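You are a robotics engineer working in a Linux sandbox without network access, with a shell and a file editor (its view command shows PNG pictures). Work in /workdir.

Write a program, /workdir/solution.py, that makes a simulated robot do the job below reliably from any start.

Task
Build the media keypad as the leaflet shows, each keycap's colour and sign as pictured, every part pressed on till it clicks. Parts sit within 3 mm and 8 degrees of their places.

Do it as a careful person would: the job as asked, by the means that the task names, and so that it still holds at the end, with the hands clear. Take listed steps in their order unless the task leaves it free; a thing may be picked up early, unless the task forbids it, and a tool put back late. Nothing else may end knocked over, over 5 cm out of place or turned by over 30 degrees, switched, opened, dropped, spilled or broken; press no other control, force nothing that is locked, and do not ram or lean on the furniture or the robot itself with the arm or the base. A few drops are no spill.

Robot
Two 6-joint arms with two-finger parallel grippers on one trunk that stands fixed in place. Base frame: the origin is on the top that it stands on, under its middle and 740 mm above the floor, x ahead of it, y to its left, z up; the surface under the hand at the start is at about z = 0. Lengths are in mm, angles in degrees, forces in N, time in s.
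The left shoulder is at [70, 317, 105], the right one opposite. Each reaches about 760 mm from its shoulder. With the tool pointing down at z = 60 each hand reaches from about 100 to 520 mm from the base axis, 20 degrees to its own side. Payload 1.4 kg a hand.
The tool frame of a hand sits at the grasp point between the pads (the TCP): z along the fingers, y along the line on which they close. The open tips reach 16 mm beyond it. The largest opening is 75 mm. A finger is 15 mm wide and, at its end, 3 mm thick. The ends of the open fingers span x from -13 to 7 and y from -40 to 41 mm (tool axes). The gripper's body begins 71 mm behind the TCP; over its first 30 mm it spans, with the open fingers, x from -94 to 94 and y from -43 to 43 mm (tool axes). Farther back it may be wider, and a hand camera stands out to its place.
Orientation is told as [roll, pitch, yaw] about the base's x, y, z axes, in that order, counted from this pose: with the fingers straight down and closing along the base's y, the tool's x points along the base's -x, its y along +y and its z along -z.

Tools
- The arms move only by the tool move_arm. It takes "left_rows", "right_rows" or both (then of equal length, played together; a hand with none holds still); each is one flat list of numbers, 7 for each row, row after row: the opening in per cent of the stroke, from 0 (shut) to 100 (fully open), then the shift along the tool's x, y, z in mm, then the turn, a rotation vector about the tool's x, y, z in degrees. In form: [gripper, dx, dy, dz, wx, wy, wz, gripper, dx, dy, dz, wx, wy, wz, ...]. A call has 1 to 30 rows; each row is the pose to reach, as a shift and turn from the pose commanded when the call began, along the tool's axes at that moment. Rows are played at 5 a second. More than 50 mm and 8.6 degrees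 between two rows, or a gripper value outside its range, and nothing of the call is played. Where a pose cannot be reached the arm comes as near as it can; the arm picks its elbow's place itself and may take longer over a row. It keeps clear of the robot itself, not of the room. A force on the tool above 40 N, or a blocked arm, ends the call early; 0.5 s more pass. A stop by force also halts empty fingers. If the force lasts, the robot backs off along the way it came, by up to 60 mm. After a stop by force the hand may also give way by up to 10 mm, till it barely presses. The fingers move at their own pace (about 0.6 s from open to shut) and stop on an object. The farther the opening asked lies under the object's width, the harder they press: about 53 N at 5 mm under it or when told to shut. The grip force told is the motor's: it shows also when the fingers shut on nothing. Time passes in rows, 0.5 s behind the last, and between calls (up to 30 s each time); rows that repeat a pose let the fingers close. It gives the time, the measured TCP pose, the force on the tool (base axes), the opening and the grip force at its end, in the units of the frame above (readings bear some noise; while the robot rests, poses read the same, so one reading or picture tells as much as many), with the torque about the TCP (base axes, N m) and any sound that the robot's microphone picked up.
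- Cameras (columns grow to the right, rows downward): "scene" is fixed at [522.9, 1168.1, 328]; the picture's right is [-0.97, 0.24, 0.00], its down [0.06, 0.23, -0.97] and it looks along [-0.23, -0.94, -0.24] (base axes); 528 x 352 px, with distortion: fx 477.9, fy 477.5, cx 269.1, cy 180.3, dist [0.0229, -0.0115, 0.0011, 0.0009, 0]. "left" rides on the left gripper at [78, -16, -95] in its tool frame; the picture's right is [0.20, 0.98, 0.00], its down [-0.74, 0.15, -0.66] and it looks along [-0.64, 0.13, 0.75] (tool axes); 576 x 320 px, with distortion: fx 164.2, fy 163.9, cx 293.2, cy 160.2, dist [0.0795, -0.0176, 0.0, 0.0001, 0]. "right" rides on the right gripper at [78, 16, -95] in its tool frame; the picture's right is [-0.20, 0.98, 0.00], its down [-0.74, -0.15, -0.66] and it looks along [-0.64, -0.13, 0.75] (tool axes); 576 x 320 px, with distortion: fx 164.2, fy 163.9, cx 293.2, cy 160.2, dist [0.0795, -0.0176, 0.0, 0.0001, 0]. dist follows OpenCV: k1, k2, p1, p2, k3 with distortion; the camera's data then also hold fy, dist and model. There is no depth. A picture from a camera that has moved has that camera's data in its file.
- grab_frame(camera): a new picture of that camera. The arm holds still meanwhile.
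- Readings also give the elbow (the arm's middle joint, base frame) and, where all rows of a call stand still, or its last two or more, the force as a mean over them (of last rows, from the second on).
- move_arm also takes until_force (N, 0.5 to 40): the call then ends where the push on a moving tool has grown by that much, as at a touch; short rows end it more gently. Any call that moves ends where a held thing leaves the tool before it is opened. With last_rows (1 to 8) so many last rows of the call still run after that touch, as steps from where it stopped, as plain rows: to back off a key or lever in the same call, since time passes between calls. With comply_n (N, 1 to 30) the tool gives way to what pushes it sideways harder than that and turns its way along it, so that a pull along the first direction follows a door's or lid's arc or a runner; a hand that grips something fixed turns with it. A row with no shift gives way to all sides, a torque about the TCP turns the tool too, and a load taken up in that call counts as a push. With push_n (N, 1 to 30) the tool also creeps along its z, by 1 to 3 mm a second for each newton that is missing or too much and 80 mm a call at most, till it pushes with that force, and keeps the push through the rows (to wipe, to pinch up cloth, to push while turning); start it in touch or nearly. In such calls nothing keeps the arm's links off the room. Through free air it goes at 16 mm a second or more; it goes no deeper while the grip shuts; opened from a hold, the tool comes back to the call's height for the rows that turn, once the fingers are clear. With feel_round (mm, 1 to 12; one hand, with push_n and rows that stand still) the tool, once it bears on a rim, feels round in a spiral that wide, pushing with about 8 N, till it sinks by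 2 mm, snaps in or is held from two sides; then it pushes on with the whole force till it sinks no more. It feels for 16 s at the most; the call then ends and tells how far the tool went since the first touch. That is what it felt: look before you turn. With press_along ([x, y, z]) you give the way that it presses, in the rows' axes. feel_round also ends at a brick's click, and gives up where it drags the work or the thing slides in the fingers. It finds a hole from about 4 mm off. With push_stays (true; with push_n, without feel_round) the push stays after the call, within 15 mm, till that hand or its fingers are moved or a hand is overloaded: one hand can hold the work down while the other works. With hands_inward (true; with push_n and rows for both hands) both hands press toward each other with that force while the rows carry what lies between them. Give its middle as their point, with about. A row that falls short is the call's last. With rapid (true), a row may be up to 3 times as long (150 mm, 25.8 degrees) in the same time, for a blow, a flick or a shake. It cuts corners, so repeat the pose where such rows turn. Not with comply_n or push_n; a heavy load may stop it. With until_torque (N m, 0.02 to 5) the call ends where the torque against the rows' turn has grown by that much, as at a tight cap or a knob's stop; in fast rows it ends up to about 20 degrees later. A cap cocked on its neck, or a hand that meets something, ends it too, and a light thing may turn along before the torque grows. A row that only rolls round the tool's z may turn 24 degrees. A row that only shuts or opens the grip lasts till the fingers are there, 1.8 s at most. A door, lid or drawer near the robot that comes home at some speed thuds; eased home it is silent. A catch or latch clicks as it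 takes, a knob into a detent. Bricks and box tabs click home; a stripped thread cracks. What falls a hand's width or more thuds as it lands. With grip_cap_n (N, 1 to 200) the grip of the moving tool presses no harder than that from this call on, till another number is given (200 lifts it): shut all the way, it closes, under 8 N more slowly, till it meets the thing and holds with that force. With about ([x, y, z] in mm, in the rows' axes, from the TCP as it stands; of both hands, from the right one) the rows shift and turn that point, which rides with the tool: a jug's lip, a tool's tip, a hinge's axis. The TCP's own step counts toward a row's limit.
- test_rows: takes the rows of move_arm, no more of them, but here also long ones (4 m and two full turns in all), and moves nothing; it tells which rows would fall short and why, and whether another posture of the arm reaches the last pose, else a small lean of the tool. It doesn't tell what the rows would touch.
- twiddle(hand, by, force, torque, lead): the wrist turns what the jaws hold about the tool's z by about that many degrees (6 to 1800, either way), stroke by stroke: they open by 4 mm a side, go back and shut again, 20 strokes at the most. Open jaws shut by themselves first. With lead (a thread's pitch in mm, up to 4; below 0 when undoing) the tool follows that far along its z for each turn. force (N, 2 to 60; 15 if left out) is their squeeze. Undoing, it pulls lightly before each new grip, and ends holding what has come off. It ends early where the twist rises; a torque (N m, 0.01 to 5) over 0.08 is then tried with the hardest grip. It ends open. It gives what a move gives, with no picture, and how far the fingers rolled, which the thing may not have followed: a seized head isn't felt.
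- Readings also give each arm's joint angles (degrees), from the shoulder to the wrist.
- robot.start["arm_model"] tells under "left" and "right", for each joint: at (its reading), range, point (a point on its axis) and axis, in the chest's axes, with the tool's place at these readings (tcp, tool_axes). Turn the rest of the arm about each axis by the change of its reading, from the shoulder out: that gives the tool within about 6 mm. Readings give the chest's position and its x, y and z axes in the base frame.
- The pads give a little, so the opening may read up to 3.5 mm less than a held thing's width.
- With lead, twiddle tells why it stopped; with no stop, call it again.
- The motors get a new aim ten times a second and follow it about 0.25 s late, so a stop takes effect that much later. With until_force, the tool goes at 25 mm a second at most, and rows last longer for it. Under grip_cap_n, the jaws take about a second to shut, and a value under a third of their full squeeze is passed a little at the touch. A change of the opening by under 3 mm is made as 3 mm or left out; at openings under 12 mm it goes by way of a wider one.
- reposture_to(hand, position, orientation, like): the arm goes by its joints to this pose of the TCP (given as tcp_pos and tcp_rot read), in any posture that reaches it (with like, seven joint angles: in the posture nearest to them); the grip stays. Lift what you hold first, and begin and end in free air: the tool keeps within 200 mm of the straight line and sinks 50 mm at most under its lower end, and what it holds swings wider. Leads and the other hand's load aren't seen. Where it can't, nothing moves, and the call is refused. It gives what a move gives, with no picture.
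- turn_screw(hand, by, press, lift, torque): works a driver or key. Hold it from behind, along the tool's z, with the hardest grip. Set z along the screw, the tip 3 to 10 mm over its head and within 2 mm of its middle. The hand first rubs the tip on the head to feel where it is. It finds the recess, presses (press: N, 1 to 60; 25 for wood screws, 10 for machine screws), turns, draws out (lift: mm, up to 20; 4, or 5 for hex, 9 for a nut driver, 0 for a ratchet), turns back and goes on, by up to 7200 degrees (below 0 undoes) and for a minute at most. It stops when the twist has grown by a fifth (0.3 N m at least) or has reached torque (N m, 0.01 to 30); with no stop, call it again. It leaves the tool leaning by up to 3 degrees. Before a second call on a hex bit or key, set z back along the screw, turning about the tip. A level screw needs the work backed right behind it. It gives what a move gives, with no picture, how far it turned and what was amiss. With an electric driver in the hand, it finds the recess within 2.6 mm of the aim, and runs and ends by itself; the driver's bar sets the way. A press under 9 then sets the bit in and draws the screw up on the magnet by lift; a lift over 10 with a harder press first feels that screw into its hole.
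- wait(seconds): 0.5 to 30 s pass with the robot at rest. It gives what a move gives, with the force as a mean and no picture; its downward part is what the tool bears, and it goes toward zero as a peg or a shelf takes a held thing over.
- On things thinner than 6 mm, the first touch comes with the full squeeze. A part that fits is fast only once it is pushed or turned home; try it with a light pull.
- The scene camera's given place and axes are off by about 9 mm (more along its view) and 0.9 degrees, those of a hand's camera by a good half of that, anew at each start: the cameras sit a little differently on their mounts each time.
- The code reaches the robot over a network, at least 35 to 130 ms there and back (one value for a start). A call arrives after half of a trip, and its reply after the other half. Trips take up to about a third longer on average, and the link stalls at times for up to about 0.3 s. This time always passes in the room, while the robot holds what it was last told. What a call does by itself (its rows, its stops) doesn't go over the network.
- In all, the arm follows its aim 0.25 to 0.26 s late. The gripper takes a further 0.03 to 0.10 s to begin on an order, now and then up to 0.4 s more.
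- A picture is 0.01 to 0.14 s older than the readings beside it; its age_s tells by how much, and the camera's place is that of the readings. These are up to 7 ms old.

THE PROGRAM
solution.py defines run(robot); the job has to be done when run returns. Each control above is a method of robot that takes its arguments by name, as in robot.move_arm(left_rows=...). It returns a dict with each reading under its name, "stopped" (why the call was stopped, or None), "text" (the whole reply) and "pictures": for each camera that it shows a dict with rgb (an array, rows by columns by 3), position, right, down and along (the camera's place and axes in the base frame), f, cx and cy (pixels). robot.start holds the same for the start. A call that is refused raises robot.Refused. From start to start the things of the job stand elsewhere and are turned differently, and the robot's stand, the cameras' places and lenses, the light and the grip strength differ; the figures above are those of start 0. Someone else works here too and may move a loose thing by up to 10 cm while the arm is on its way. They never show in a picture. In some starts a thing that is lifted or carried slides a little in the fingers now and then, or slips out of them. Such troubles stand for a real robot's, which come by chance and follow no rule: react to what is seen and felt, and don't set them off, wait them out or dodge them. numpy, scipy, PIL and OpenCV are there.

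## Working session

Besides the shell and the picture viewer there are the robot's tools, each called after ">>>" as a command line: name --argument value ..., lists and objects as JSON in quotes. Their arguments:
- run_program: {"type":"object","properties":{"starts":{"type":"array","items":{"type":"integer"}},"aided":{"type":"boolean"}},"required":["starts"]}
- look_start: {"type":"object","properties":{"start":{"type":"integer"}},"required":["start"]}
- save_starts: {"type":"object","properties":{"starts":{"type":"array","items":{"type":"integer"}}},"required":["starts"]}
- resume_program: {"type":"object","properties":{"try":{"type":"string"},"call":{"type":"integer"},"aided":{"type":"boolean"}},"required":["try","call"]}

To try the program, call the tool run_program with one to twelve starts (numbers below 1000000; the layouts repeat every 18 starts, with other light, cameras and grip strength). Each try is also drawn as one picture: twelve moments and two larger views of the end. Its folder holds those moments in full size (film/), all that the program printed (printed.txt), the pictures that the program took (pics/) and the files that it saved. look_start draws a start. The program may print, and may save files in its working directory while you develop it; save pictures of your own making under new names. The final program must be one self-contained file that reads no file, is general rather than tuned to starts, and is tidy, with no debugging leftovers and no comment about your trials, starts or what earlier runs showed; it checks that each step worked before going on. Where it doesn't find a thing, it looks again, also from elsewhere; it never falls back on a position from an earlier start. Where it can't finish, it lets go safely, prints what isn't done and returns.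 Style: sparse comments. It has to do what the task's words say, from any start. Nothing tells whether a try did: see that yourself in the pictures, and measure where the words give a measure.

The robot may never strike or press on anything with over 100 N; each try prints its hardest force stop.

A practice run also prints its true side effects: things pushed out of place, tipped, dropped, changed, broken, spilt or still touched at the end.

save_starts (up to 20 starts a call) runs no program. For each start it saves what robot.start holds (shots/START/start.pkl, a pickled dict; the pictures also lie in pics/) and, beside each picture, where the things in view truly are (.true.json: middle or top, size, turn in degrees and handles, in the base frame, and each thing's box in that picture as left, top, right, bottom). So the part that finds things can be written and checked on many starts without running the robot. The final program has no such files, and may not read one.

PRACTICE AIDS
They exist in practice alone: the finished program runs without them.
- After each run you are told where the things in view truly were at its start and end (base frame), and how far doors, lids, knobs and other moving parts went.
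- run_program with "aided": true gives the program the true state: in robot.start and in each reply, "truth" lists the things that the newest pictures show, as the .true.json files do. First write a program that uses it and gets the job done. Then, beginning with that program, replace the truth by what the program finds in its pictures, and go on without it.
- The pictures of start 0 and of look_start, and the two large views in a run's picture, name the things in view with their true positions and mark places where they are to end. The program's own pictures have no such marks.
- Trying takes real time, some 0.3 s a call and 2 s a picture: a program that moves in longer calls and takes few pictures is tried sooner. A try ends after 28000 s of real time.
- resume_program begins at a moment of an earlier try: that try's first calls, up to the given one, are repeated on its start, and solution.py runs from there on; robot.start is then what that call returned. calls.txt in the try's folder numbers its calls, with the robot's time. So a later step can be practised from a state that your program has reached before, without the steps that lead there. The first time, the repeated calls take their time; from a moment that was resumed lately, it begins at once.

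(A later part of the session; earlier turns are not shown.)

View /workdir/dev/v.png

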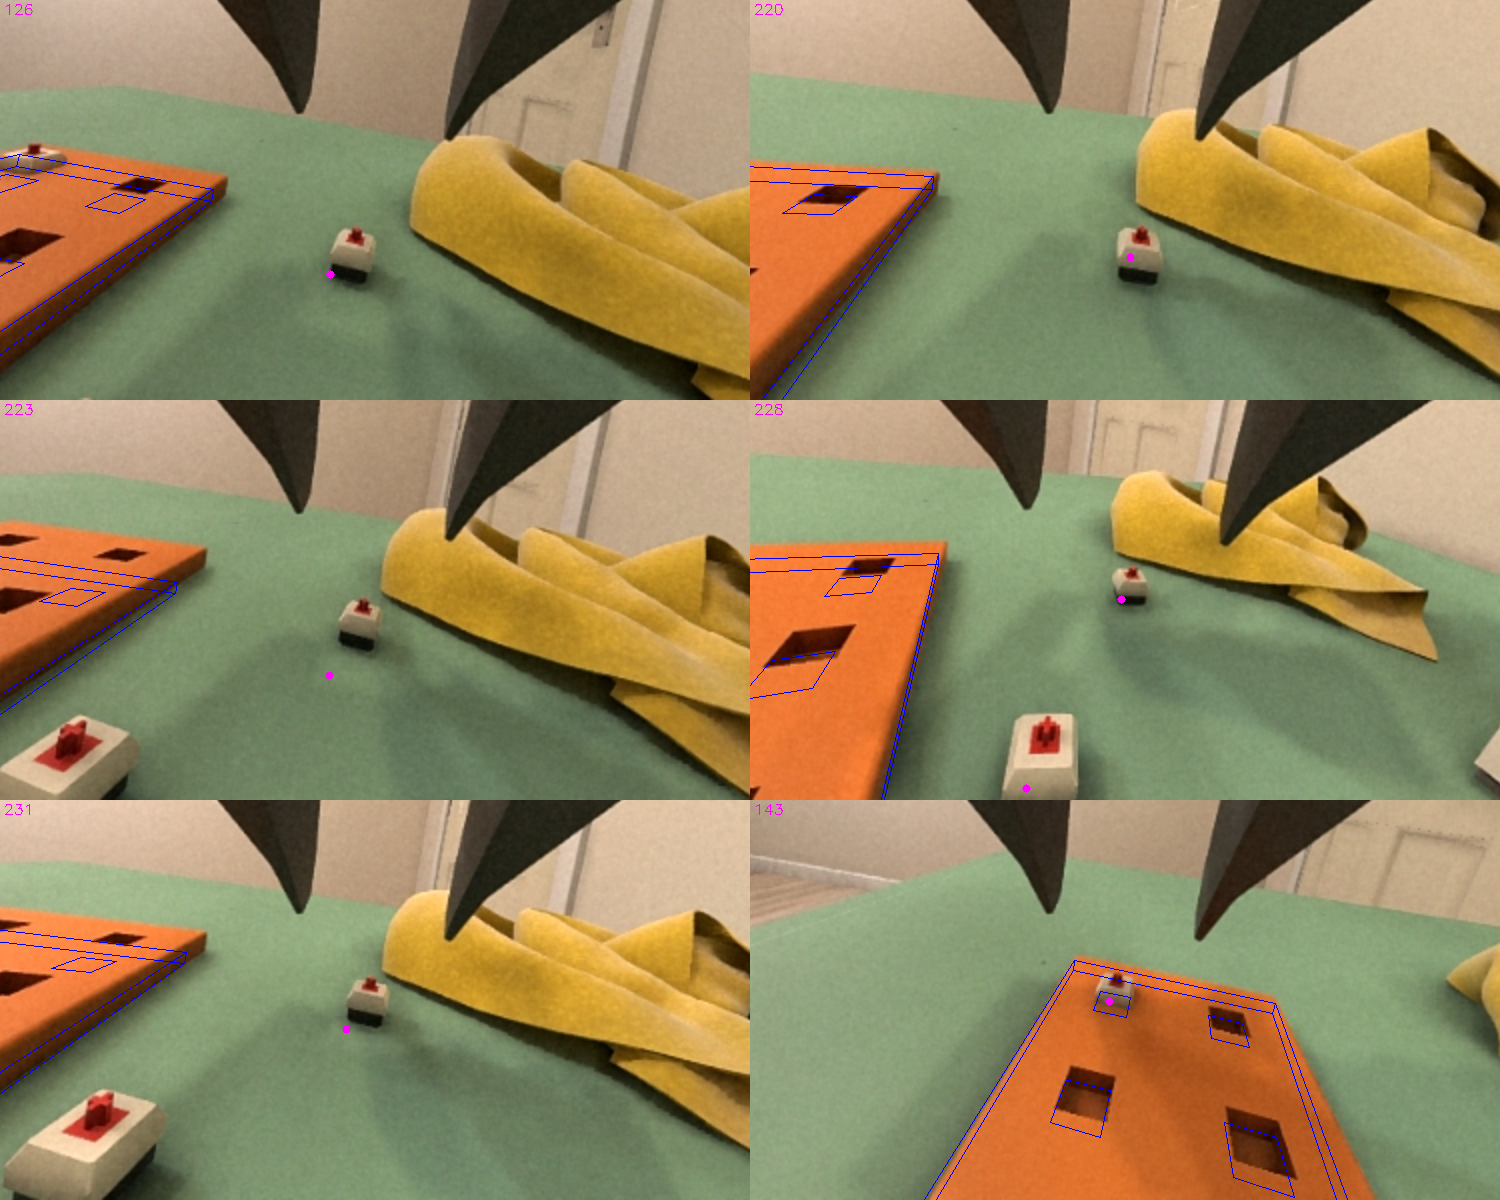

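```bash
cd /workdir; wc -l src/*.py
```

```text
  105 src/a_geom.py
  135 src/b_models.py
  221 src/c_fit.py
   66 src/d_arm.py
  107 src/d_view.py
  232 src/e_hand.py
  147 src/f_kinds.py
   36 src/f_things.py
  162 src/g_room.py
  190 src/h_survey.py
  166 src/i_plan.py
  326 src/j_job.py
    4 src/z_run.py
 1897 total
```

```bash
cd /workdir; cat src/a_geom.py src/b_models.py src/c_fit.py
```

```text
import copy
import heapq
import itertools
import math

import cv2
import numpy as np
from scipy.spatial.transform import Rotation

X, Y, Z = np.eye(3)


def turn(vector):
    """Rotation matrix of a rotation vector in degrees."""
    return cv2.Rodrigues(np.radians(np.asarray(vector, float)))[0]


def turn_vector(R):
    sine = np.array([R[2, 1] - R[1, 2], R[0, 2] - R[2, 0], R[1, 0] - R[0, 1]]) / 2
    cosine = (R[0, 0] + R[1, 1] + R[2, 2] - 1) / 2
    if cosine < -0.99:
        return Rotation.from_matrix(R[:3, :3]).as_rotvec(degrees=True)
    return unit(sine) * math.degrees(math.atan2(norm(sine), cosine))


def cross(a, b):
    return a[..., [1, 2, 0]] * b[..., [2, 0, 1]] - a[..., [2, 0, 1]] * b[..., [1, 2, 0]]


def frame(R=None, p=(0, 0, 0)):
    T = np.eye(4)
    if R is not None:
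        T[:3, :3] = R
    T[:3, 3] = p
    return T


def shift(x, y, z):
    return frame(None, (x, y, z))


def spin(x, y, z):
    return frame(turn((x, y, z)))


DOWN = spin(0, 180, 0)


def inverse(T):
    return frame(T[:3, :3].T, -T[:3, :3].T @ T[:3, 3])


def place(T, points):
    return np.asarray(points, float) @ T[:3, :3].T + T[:3, 3]


def raised(pose, height):
    return shift(0, 0, height) @ pose


def nudge(T, step):
    """T moved by step[:3] and turned about its own origin by step[3:], both in the outer frame."""
    return frame(turn(step[3:]) @ T[:3, :3], T[:3, 3] + step[:3])


def offset(A, B):
    """The step that takes B to A."""
    return np.concatenate([A[:3, 3] - B[:3, 3], turn_vector(A[:3, :3] @ B[:3, :3].T)])


def norm(v):
    return math.hypot(*v)


def unit(v):
    return np.asarray(v, float) / max(norm(v), 1e-9)


def angle(a, b):
    return math.degrees(math.acos(min(max(unit(a) @ unit(b), -1), 1)))


def heading(v):
    return math.degrees(math.atan2(v[1], v[0]))


def wrap(a, period=360):
    return (a + period / 2) % period - period / 2


def swing(a, b):
    """Rotation vector of the shortest turn from direction a to direction b."""
    return unit(cross(a, b)) * angle(a, b)


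def level(T, z):
    """The pose laid flat at a height."""
    return shift(*T[:2, 3], z) @ spin(0, 0, heading(T[:3, 0]))


def squared(R):
    u, _, vt = np.linalg.svd(R)
    return u @ vt


PSF, NOISE = 0.6, 20.0
PAINT = {
    "cream": (205, 190, 155), "black": (40, 36, 31), "stem": (165, 35, 28), "glass": (35, 34, 48),
    "stripe": (215, 115, 45), "plug": (150, 135, 105), "copper": (185, 92, 22), "blue": (62, 94, 150),
    "green": (52, 118, 58), "purple": (112, 70, 128), "yellow": (205, 160, 34), "red": (165, 44, 36),
    "white": (205, 186, 160), "ink": (45, 40, 35), "chalk": (225, 205, 180),
}


class Piece:
    """A convex solid lofted through rings of points, or one flat ring."""

    def __init__(self, rings, paint, top=None):
        rings = np.asarray(rings, float)
        count, n = rings.shape[:2]
        self.points = rings.reshape(-1, 3)
        faces = [list(range((count - 1) * n, count * n))]
        faces += [[k * n + i, k * n + (i + 1) % n, k * n + n + (i + 1) % n, k * n + n + i]
                  for k in range(count - 1) for i in range(n)]
        if count > 1:
            faces.append(list(range(n - 1, -1, -1)))
        self.edges = np.array([(a, b) for face in faces for a, b in zip(face, face[1:] + face[:1])])
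        self.owner = np.repeat(np.arange(len(faces)), [len(face) for face in faces])
        self.paints = [top or paint] + [paint] * (len(faces) - 1)
        self.settle()

    def settle(self):
        self.normals = np.zeros((len(self.paints), 3))
        np.add.at(self.normals, self.owner, cross(*self.points[self.edges.T]))
        self.normals /= np.linalg.norm(self.normals, axis=1, keepdims=True)
        first = self.edges[np.searchsorted(self.owner, np.arange(len(self.paints))), 0]
        self.levels = (self.normals * self.points[first]).sum(1)
        self.low, self.high = self.points.min(0), self.points.max(0)
        self.regions = [(name, tuple(np.round(normal * 2))) if name in PAINT else (name, None)
                        for name, normal in zip(self.paints, self.normals)]

    def moved(self, T):
        other = object.__new__(Piece)
        other.points, other.edges, other.owner, other.paints = place(T, self.points), self.edges, self.owner, self.paints
        other.settle()
        return other

    def distance(self, eye):
        gap = np.maximum(np.maximum(self.low - eye, eye - self.high), 0)
        return round(gap[2], 3), gap[0] ** 2 + gap[1] ** 2


class Model:
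    def __init__(self, pieces):
        self.pieces = pieces
        self.corners = np.vstack([p.points for p in pieces if p.paints[0] != "mask"])
        self.radius = float(np.linalg.norm(self.corners, axis=1).max())


def oblong(z, w, d=None, at=(0, 0)):
    d = w if d is None else d
    return [(at[0] + a * w / 2, at[1] + b * d / 2, z) for a, b in ((1, 1), (-1, 1), (-1, -1), (1, -1))]


def circle(z, width, at=(0, 0), n=12):
    turns = np.arange(n) * 2 * math.pi / n
    return [(at[0] + width / 2 * math.cos(a), at[1] + width / 2 * math.sin(a), z) for a in turns]


CASE_HEIGHT, HOLDER_HEIGHT, TRAY_FLOOR = 16.8, 12.0, 4.0
HOLES = [(-23 + 19 * i, y) for y in (19.05, -19.05) for i in (-1, 0, 1)]
SLOT, SLOT_BODY, SHAFT = (38.0, 25.0), (38.0, 20.0), (38.0, -19.5)
SOCKETS = [(-25.5 + 48 * i, y) for y in (24, -24) for i in (-1, 0, 1)]
SIGNS = {"blue": (180, "skip"), "green": (0, "plain"), "purple": (0, "skip"),
         "yellow": (-90, "plain"), "red": (90, "eject"), "white": (90, "plain")}


def switch_model():
    return Model([Piece([oblong(-6.2, 10.5), oblong(-4.4, 13.5), oblong(0, 13.5)], "black"),
                  Piece([oblong(0, 15.6), oblong(2.8, 15.6), oblong(6.4, 12.5)], "cream"),
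                  Piece([oblong(6.4, 6.4), oblong(6.67, 6.4)], "stem"),
                  Piece([oblong(6.67, 4.1, 1.24), oblong(10, 4.1, 1.24)], "stem"),
                  Piece([oblong(6.67, 1.24, 4.1), oblong(10, 1.24, 4.1)], "stem")])


def cap_model(colour):
    direction, sign = SIGNS[colour]
    width, length, at, bar = {"plain": (7.7, 6.0, 0, None), "skip": (7.05, 4.4, -0.37, (1.65, 3.0)),
                              "eject": (7.5, 4.7, 1.87, (1.84, -2.34))}[sign]
    rings = [[(at + length / 2, 0, 0), (at - length / 2, width / 2, 0), (at - length / 2, -width / 2, 0)]]
    rings += [oblong(0, bar[0], width, (bar[1], 0))] if bar else []
    ink = "ink" if colour in ("white", "yellow") else "chalk"
    marks = [Piece([place(shift(0, 0, 9.92) @ spin(0, 0, direction), ring)], ink) for ring in rings]
    return Model([Piece([oblong(0, 18), oblong(4.4, 18), oblong(9.9, 15.05)], colour)] + marks)


def display_model():
    return Model([Piece([oblong(0, 34, 20), oblong(9.8, 34, 20), oblong(10.4, 32.8, 18.8)], "black"),
                  Piece([oblong(10.42, 28.5, 11.7, (0, 2.5))], "glass"),
                  Piece([oblong(10.4, 28, 2.1, (0, -7)), oblong(10.8, 28, 2.1, (0, -7))], "stripe"),
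                  Piece([oblong(z, 10.8 - less, 2.4 - less, (0, 4.9)) for z, less in ((-6.6, 0.8), (-5.1, 0), (0, 0))],
                        "plug")])


def knob_model():
    return Model([Piece([circle(0, 22, n=16), circle(13.3, 22, n=16), circle(14.8, 19.6, n=16)], "copper")])


def case_model(extra=()):
    """The plate's openings only: its glossy rim shows no steady edge."""
    pieces = [Piece([oblong(-1, 140, 100)], "mask"), Piece([oblong(-0.5, 116, 66, (0, 3))], "plate"),
              Piece([oblong(0.01, 11.2, 2.8, SLOT)], "black"),
              Piece([circle(0, 13, SHAFT), circle(14, 9, SHAFT)], "mask")]
    return Model(pieces + [Piece([oblong(0.01, 13.5, at=at)], "hole") for at in HOLES] + list(extra))


def holder_model():
    pieces = [Piece([oblong(-14, 212, 108), oblong(-6, 204, 100)], "mask"),
              Piece([oblong(-6, 204, 100), oblong(0, 204, 100)], "side", top="top"),
              Piece([oblong(0.01, 11.2, 2.8, (72, 5.1))], "black")]
    return Model(pieces + [Piece([oblong(0.01, 14, at=at)], "hole") for at in SOCKETS])


FINGER = np.array([(-52, -64, 8, 3.3, 24.9, 3.8), (-25, -41.2, 8.45, 1.36, 12.8, 2.26),
                   (-5, -22, 6.9, 0.26, 6.9, 0.34), (16, -4.2, 7.9, 0, 2.77, 0)])


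def finger_pieces(width, paint="finger", more=0.0):
    """Both fingers in the hand's frame, as wedges from the root to the tip."""
    sections = FINGER.copy()
    sections[-1, 0] += more
    pieces = []
    for side in (1, -1):
        rings = [[(x, side * (width / 2 + y), z) for x, y in (
            (front + more, outer + more), (back - more, rear + 1 + more), (back - more, rear - more),
            (front + more, inner - more))][::side] for z, back, front, inner, outer, rear in sections]
        pieces += [Piece(pair, paint) for pair in zip(rings, rings[1:])]
    return pieces + [Piece([oblong(-90, 20, 130 + width, (10, 0)), oblong(-50, 20, 130 + width, (10, 0))], "mask")]


def blur(image, sigma):
    return cv2.GaussianBlur(image, (0, 0), sigma, borderType=cv2.BORDER_REPLICATE)


def ramp(value, low, high):
    return np.clip((value - low) / (high - low), 0, 1)


def local_colour(rgb, weight, sigma):
    """The colours of the weighted pixels, spread smoothly over the whole patch."""
    both = np.dstack([rgb * weight[..., None], weight])
    h, w = weight.shape
    wide = blur(cv2.resize(both, (w // 3 + 1, h // 3 + 1), interpolation=cv2.INTER_AREA), sigma)
    mix = blur(both, sigma) + 0.02 * cv2.resize(wide, (w, h)) + 1e-4 * both.mean((0, 1))
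    return mix[..., :3] / (mix[..., 3:] + 1e-12)


class Lens:
    def __init__(self, picture):
        self.f, self.centre = picture["f"], np.array([picture["cx"], picture["cy"]])
        self.focal = np.array([picture["f"], picture.get("fy", picture["f"])])
        self.dist = np.asarray(picture.get("dist", np.zeros(5)), float)
        self.shape = picture["rgb"].shape[:2]
        pixels = np.dstack(np.meshgrid(np.arange(self.shape[1]), np.arange(self.shape[0])))
        goal = (pixels - self.centre) / self.focal
        xy = goal.copy()
        for _ in range(25):
            xy += goal - self.distort(xy)
        self.rays = np.dstack([xy, np.ones(self.shape)]).astype(np.float32)
        self.reach = 1.1 * float(np.linalg.norm(xy, axis=2).max())

    def distort(self, xy):
        k1, k2, p1, p2, k3 = self.dist
        x, y = xy[..., 0], xy[..., 1]
        r = x * x + y * y
        gain = 1 + r * (k1 + r * (k2 + r * k3))
        return np.stack([x * gain + 2 * p1 * x * y + p2 * (r + 2 * x * x),
                         y * gain + 2 * p2 * x * y + p1 * (r + 2 * y * y)], -1)

    def project(self, points):
        xy = points[..., :2] / np.maximum(points[..., 2:], 1.0)
        beyond = np.maximum(np.linalg.norm(xy, axis=-1, keepdims=True) / self.reach, 1)
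        return self.distort(xy / beyond) * beyond * self.focal + self.centre


class Patch:
    """The part of a picture in which a model is compared with what is seen."""

    def __init__(self, view, model, around, scale, ground):
        self.view, self.model, self.scale = view, model, scale
        uv, margin = view.pixels(around), 5 + 4 * scale
        size = np.array(view.lens.shape[::-1])
        self.origin = np.clip(np.floor(uv.min(0)) - margin, 0, size - 8 * scale).astype(int)
        end = np.clip(np.ceil(uv.max(0)) + margin, self.origin + 8 * scale, size).astype(int)
        self.size = (end - self.origin) // scale
        self.rgb, self.rays = self.cut(view.rgb), self.cut(view.lens.rays)
        self.valid = self.cut(view.valid) > 0.99
        self.bare, self.suited = np.minimum(sum(self.cut(view.looks[look]) for look in ground), 1), {}
        self.ground = self.valid & (self.bare > 0.8)
        if self.ground.mean() < 0.15:
            self.ground = self.valid
        self.sigma = math.hypot(PSF / scale, 0.5) if scale > 1 else PSF
        if scale > 1:
            self.rgb = blur(self.rgb, 0.5)

    def cut(self, image):
        (x, y), (w, h), k = self.origin, self.size, self.scale
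        part = np.ascontiguousarray(image[y:y + h * k, x:x + w * k], np.float32)
        return cv2.resize(part, (int(w), int(h)), interpolation=cv2.INTER_AREA) if k > 1 else part

    def draw(self, pose):
        """Each region's share of each pixel, and the inverse depth."""
        model, lens = self.model, self.view.lens
        T = inverse(self.view.pose) @ pose
        eye = inverse(T)[:3, 3]
        clear = np.ones(self.size[::-1], np.float32)
        depth = np.zeros_like(clear)
        shares = {}
        for piece in sorted(model.pieces, key=lambda p: p.distance(eye)):
            gaps = piece.normals @ eye - piece.levels
            front = np.flatnonzero(gaps > 0.05)
            points = place(T, piece.points)
            uv = (lens.project(points) - self.origin + 0.5) / self.scale - 0.5
            x0, y0 = np.maximum(np.floor(uv.min(0)).astype(int) - 2, 0)
            x1, y1 = np.minimum(np.ceil(uv.max(0)).astype(int) + 3, self.size)
            if x1 <= x0 or y1 <= y0 or not len(front) or points[:, 2].max() < 5:
                continue
            box = np.s_[y0:y1, x0:x1]
            rays = self.rays[box].reshape(-1, 3).T
            edges = np.flatnonzero(gaps[piece.owner] > 0.05)
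            planes = cross(points[piece.edges[edges, 1]], points[piece.edges[edges, 0]])
            planes *= lens.f / self.scale / (np.linalg.norm(planes[:, :2], axis=1, keepdims=True) + 1e-9)
            outside = np.clip(0.5 - planes.astype(np.float32) @ rays, 0, 1)
            cover = np.maximum(1 - (piece.owner[edges] == front[:, None]).astype(np.float32) @ outside, 0)
            total = cover.sum(0)
            cover *= clear[box].ravel() / np.maximum(total, 1)
            slopes = (-(piece.normals[front] @ T[:3, :3].T) / gaps[front, None]).astype(np.float32)
            near, far = 1 / np.maximum([points[:, 2].min(), points[:, 2].max()], 20)
            depth[box] += (np.clip(slopes @ rays, far, near) * cover).sum(0).reshape(y1 - y0, -1)
            clear[box] *= 1 - np.minimum(total, 1).reshape(y1 - y0, -1)
            for face, part in zip(front, cover):
                region = piece.regions[face]
                if region not in shares:
                    shares[region] = np.zeros_like(clear)
                shares[region][box] += part.reshape(y1 - y0, -1)
        return shares, clear, depth

    def compare(self, pose):
        """The misfit of each pixel, its weight, the synthetic picture and the inverse depth."""
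        shares, clear, depth = self.draw(pose)
        clear = blur(clear, self.sigma)
        shares = {region: blur(share, self.sigma) for region, share in shares.items()}
        weight = self.valid.astype(np.float32)
        for region in [r for r in shares if r[0] == "mask"]:
            weight *= shares.pop(region) < 0.03
        drawn = clear[..., None] * local_colour(self.rgb, weight * self.ground * (clear > 0.93), 2.0)
        for region in [r for r in shares if r[1] is None]:
            share = shares.pop(region)
            drawn += share[..., None] * local_colour(self.rgb, weight * (share > 0.9), 1.5)
        strain, self.colours = 0.0, {}
        inside = (clear < 0.99) & (weight > 0)
        if shares and inside.any():
            names = list(shares)
            stack = np.stack([shares[name] for name in names], -1)
            colours, strain = paint(names, stack[inside], (self.rgb - drawn)[inside], self.view.light, self.scale)
            drawn += stack @ colours
            self.colours = dict(zip(names, colours))
        self.inside, self.strain = inside, strain
        return self.rgb - drawn, weight, drawn, blur(depth, 1.5) / (blur(1 - clear, 1.3) + 1e-6), clear

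    def suits(self, name):
        """For each pixel: 1 where it has a material's colour, less where another, -1 where it is ground."""
        if name not in self.suited:
            colour = np.array(PAINT[name], np.float32)
            shade = np.clip(self.rgb @ colour / (colour @ colour), 0.45, 1.5)[..., None]
            apart = np.linalg.norm(self.rgb - shade * colour, axis=2) / (np.linalg.norm(self.rgb, axis=2) + 50)
            alike = ramp(-apart, -0.3, -0.1)
            doubtful = alike * {"stripe": 1, "white": 0.7}.get(name, 0)
            self.suited[name] = ((1 - self.bare) * (1.1 * alike - 0.1) + self.bare * (doubtful - 1)) * self.valid
        return self.suited[name]

    def slide(self, pose, reach):
        """The best match of the model's colours within some pixels, and the shift that gives it."""
        shares = {}
        for (name, _), share in self.draw(pose)[0].items():
            shares[name] = shares.get(name, 0) + share
        scores = np.zeros((2 * reach + 1,) * 2)
        for name, share in shares.items():
            x, y, w, h = cv2.boundingRect(np.uint8(share > 0.01))
            if w:
                suits = cv2.copyMakeBorder(self.suits(name), *[reach] * 4, cv2.BORDER_CONSTANT)
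                scores += cv2.matchTemplate(suits[y:y + h + 2 * reach, x:x + w + 2 * reach], share[y:y + h, x:x + w], cv2.TM_CCORR)
        return scores.max(), (np.array(np.unravel_index(scores.argmax(), scores.shape)[::-1]) - reach) * self.scale

    def merit(self, pose):
        """How well the model's colours suit, less what stands out around it."""
        covered = 1 - self.draw(pose)[1]
        rim = (blur(covered, 3.0) > 0.03) & (blur(covered, 1.0) < 0.03) & self.valid
        return self.slide(pose, 0)[0] / ((covered * (0.3 + 0.7 * self.valid)).sum() + 5) - (1 - self.bare)[rim].sum() / (rim.sum() + 1)

    def equations(self, pose, soft):
        misfit, weight, drawn, depth, clear = self.compare(pose)
        error = (misfit ** 2).sum(2) / soft ** 2
        self.cost = float((weight * np.log1p(np.minimum(error, 8))).sum() + self.strain / soft ** 2)
        self.area = float(self.inside.sum())
        self.misfit = math.sqrt(float(np.minimum(error, 8)[self.inside].sum()) / max(self.area, 1)) * soft
        gu, gv = (cv2.Sobel(drawn, cv2.CV_32F, a, 1 - a, ksize=1, scale=0.5) for a in (1, 0))
        use = (clear < 0.98) & (weight > 0) & ((gu ** 2 + gv ** 2).sum(2) > 4)
        rays, near = self.rays[use], np.clip(depth[use], 1e-3, 0.05)[:, None]
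        R, p = self.view.pose[:3, :3], self.view.pose[:3, 3]
        arm = (rays / near) @ R.T + p - pose[:3, 3]
        rates = []
        for axis in (0, 1):
            pull = (R[:, axis] - rays[:, axis:axis + 1] * R[:, 2]) * near * self.view.lens.f / self.scale
            rates.append(np.hstack([pull, np.radians(cross(arm, pull))]))
        J = -(gu[use][..., None] * rates[0][:, None] + gv[use][..., None] * rates[1][:, None])
        w = (1 / (1 + error[use]) / NOISE ** 2)[:, None, None]
        J, weighted = J.reshape(-1, 6), (J * w).reshape(-1, 6)
        return weighted.T @ J, weighted.T @ misfit[use].ravel()


def paint(regions, shares, seen, light, scale):
    """Face colours that explain the pixels best while staying near their materials' colours."""
    n = len(regions)
    base = np.array([PAINT[name] for name, _ in regions], float) * light
    same = np.array([[a[0] == b[0] for b in regions] for a in regions], float)
    shade = np.einsum("ia,jb->iajb", base, base) * (0.35 ** 2 * same + 0.25 ** 2 * np.eye(n))[:, None, :, None]
    tint = 0.1 * np.linalg.norm(base, axis=1) / 2 + 6
    spread = shade.reshape(3 * n, 3 * n) + np.kron(np.outer(tint, tint) * (same + 0.3 * np.eye(n)), np.eye(3))
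    stiffness = np.linalg.inv(spread) * (2 * NOISE / scale) ** 2
    gram = (shares.T @ shares).astype(float)
    change = np.linalg.solve(np.kron(gram, np.eye(3)) + stiffness, (shares.T @ seen - gram @ base).ravel())
    return (base + change.reshape(n, 3)).astype(np.float32), float(change @ stiffness @ change)


class Fit:
    """The pose of a model that matches one or more views best, near a guess."""

    def __init__(self, model, views, guess, slack, plan=((2, 4), (1, 8)), prior=None, around=None, ground=()):
        self.pose = guess
        prior = guess if prior is None else prior
        slack = np.repeat(slack, 3) if len(slack) == 2 else np.asarray(slack)
        stiffness = np.diag(1.0 / slack ** 2) if slack.ndim == 1 else slack
        for scale, rounds in plan:
            points = place(self.pose, model.corners) if around is None else around
            patches = [Patch(view, model, points, scale, ground) for view in views]
            for left in range(rounds, -1, -1):
                parts = [patch.equations(self.pose, 50 if scale > 1 else 30) for patch in patches]
                self.information = sum(part[0] for part in parts)
                pull = sum(part[1] for part in parts) + stiffness @ offset(prior, self.pose)
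                step = np.linalg.solve(self.information + stiffness + 0.03 * np.eye(6), pull)
                if not left or max(norm(step[:3]), norm(step[3:]) * model.radius / 57) < 0.03 * scale ** 2:
                    break
                self.pose = nudge(self.pose, step * min(1.3, 4 * scale / norm(step[:3]), 12 / norm(step[3:])))
        self.patches = patches
        self.cost = sum(patch.cost for patch in patches)
        self.area = sum(patch.area for patch in patches)
        self.misfit = max(patch.misfit for patch in patches)
        self.doubt = np.sqrt(np.diag(np.linalg.inv(self.information + 1e-4 * np.eye(6))))
```

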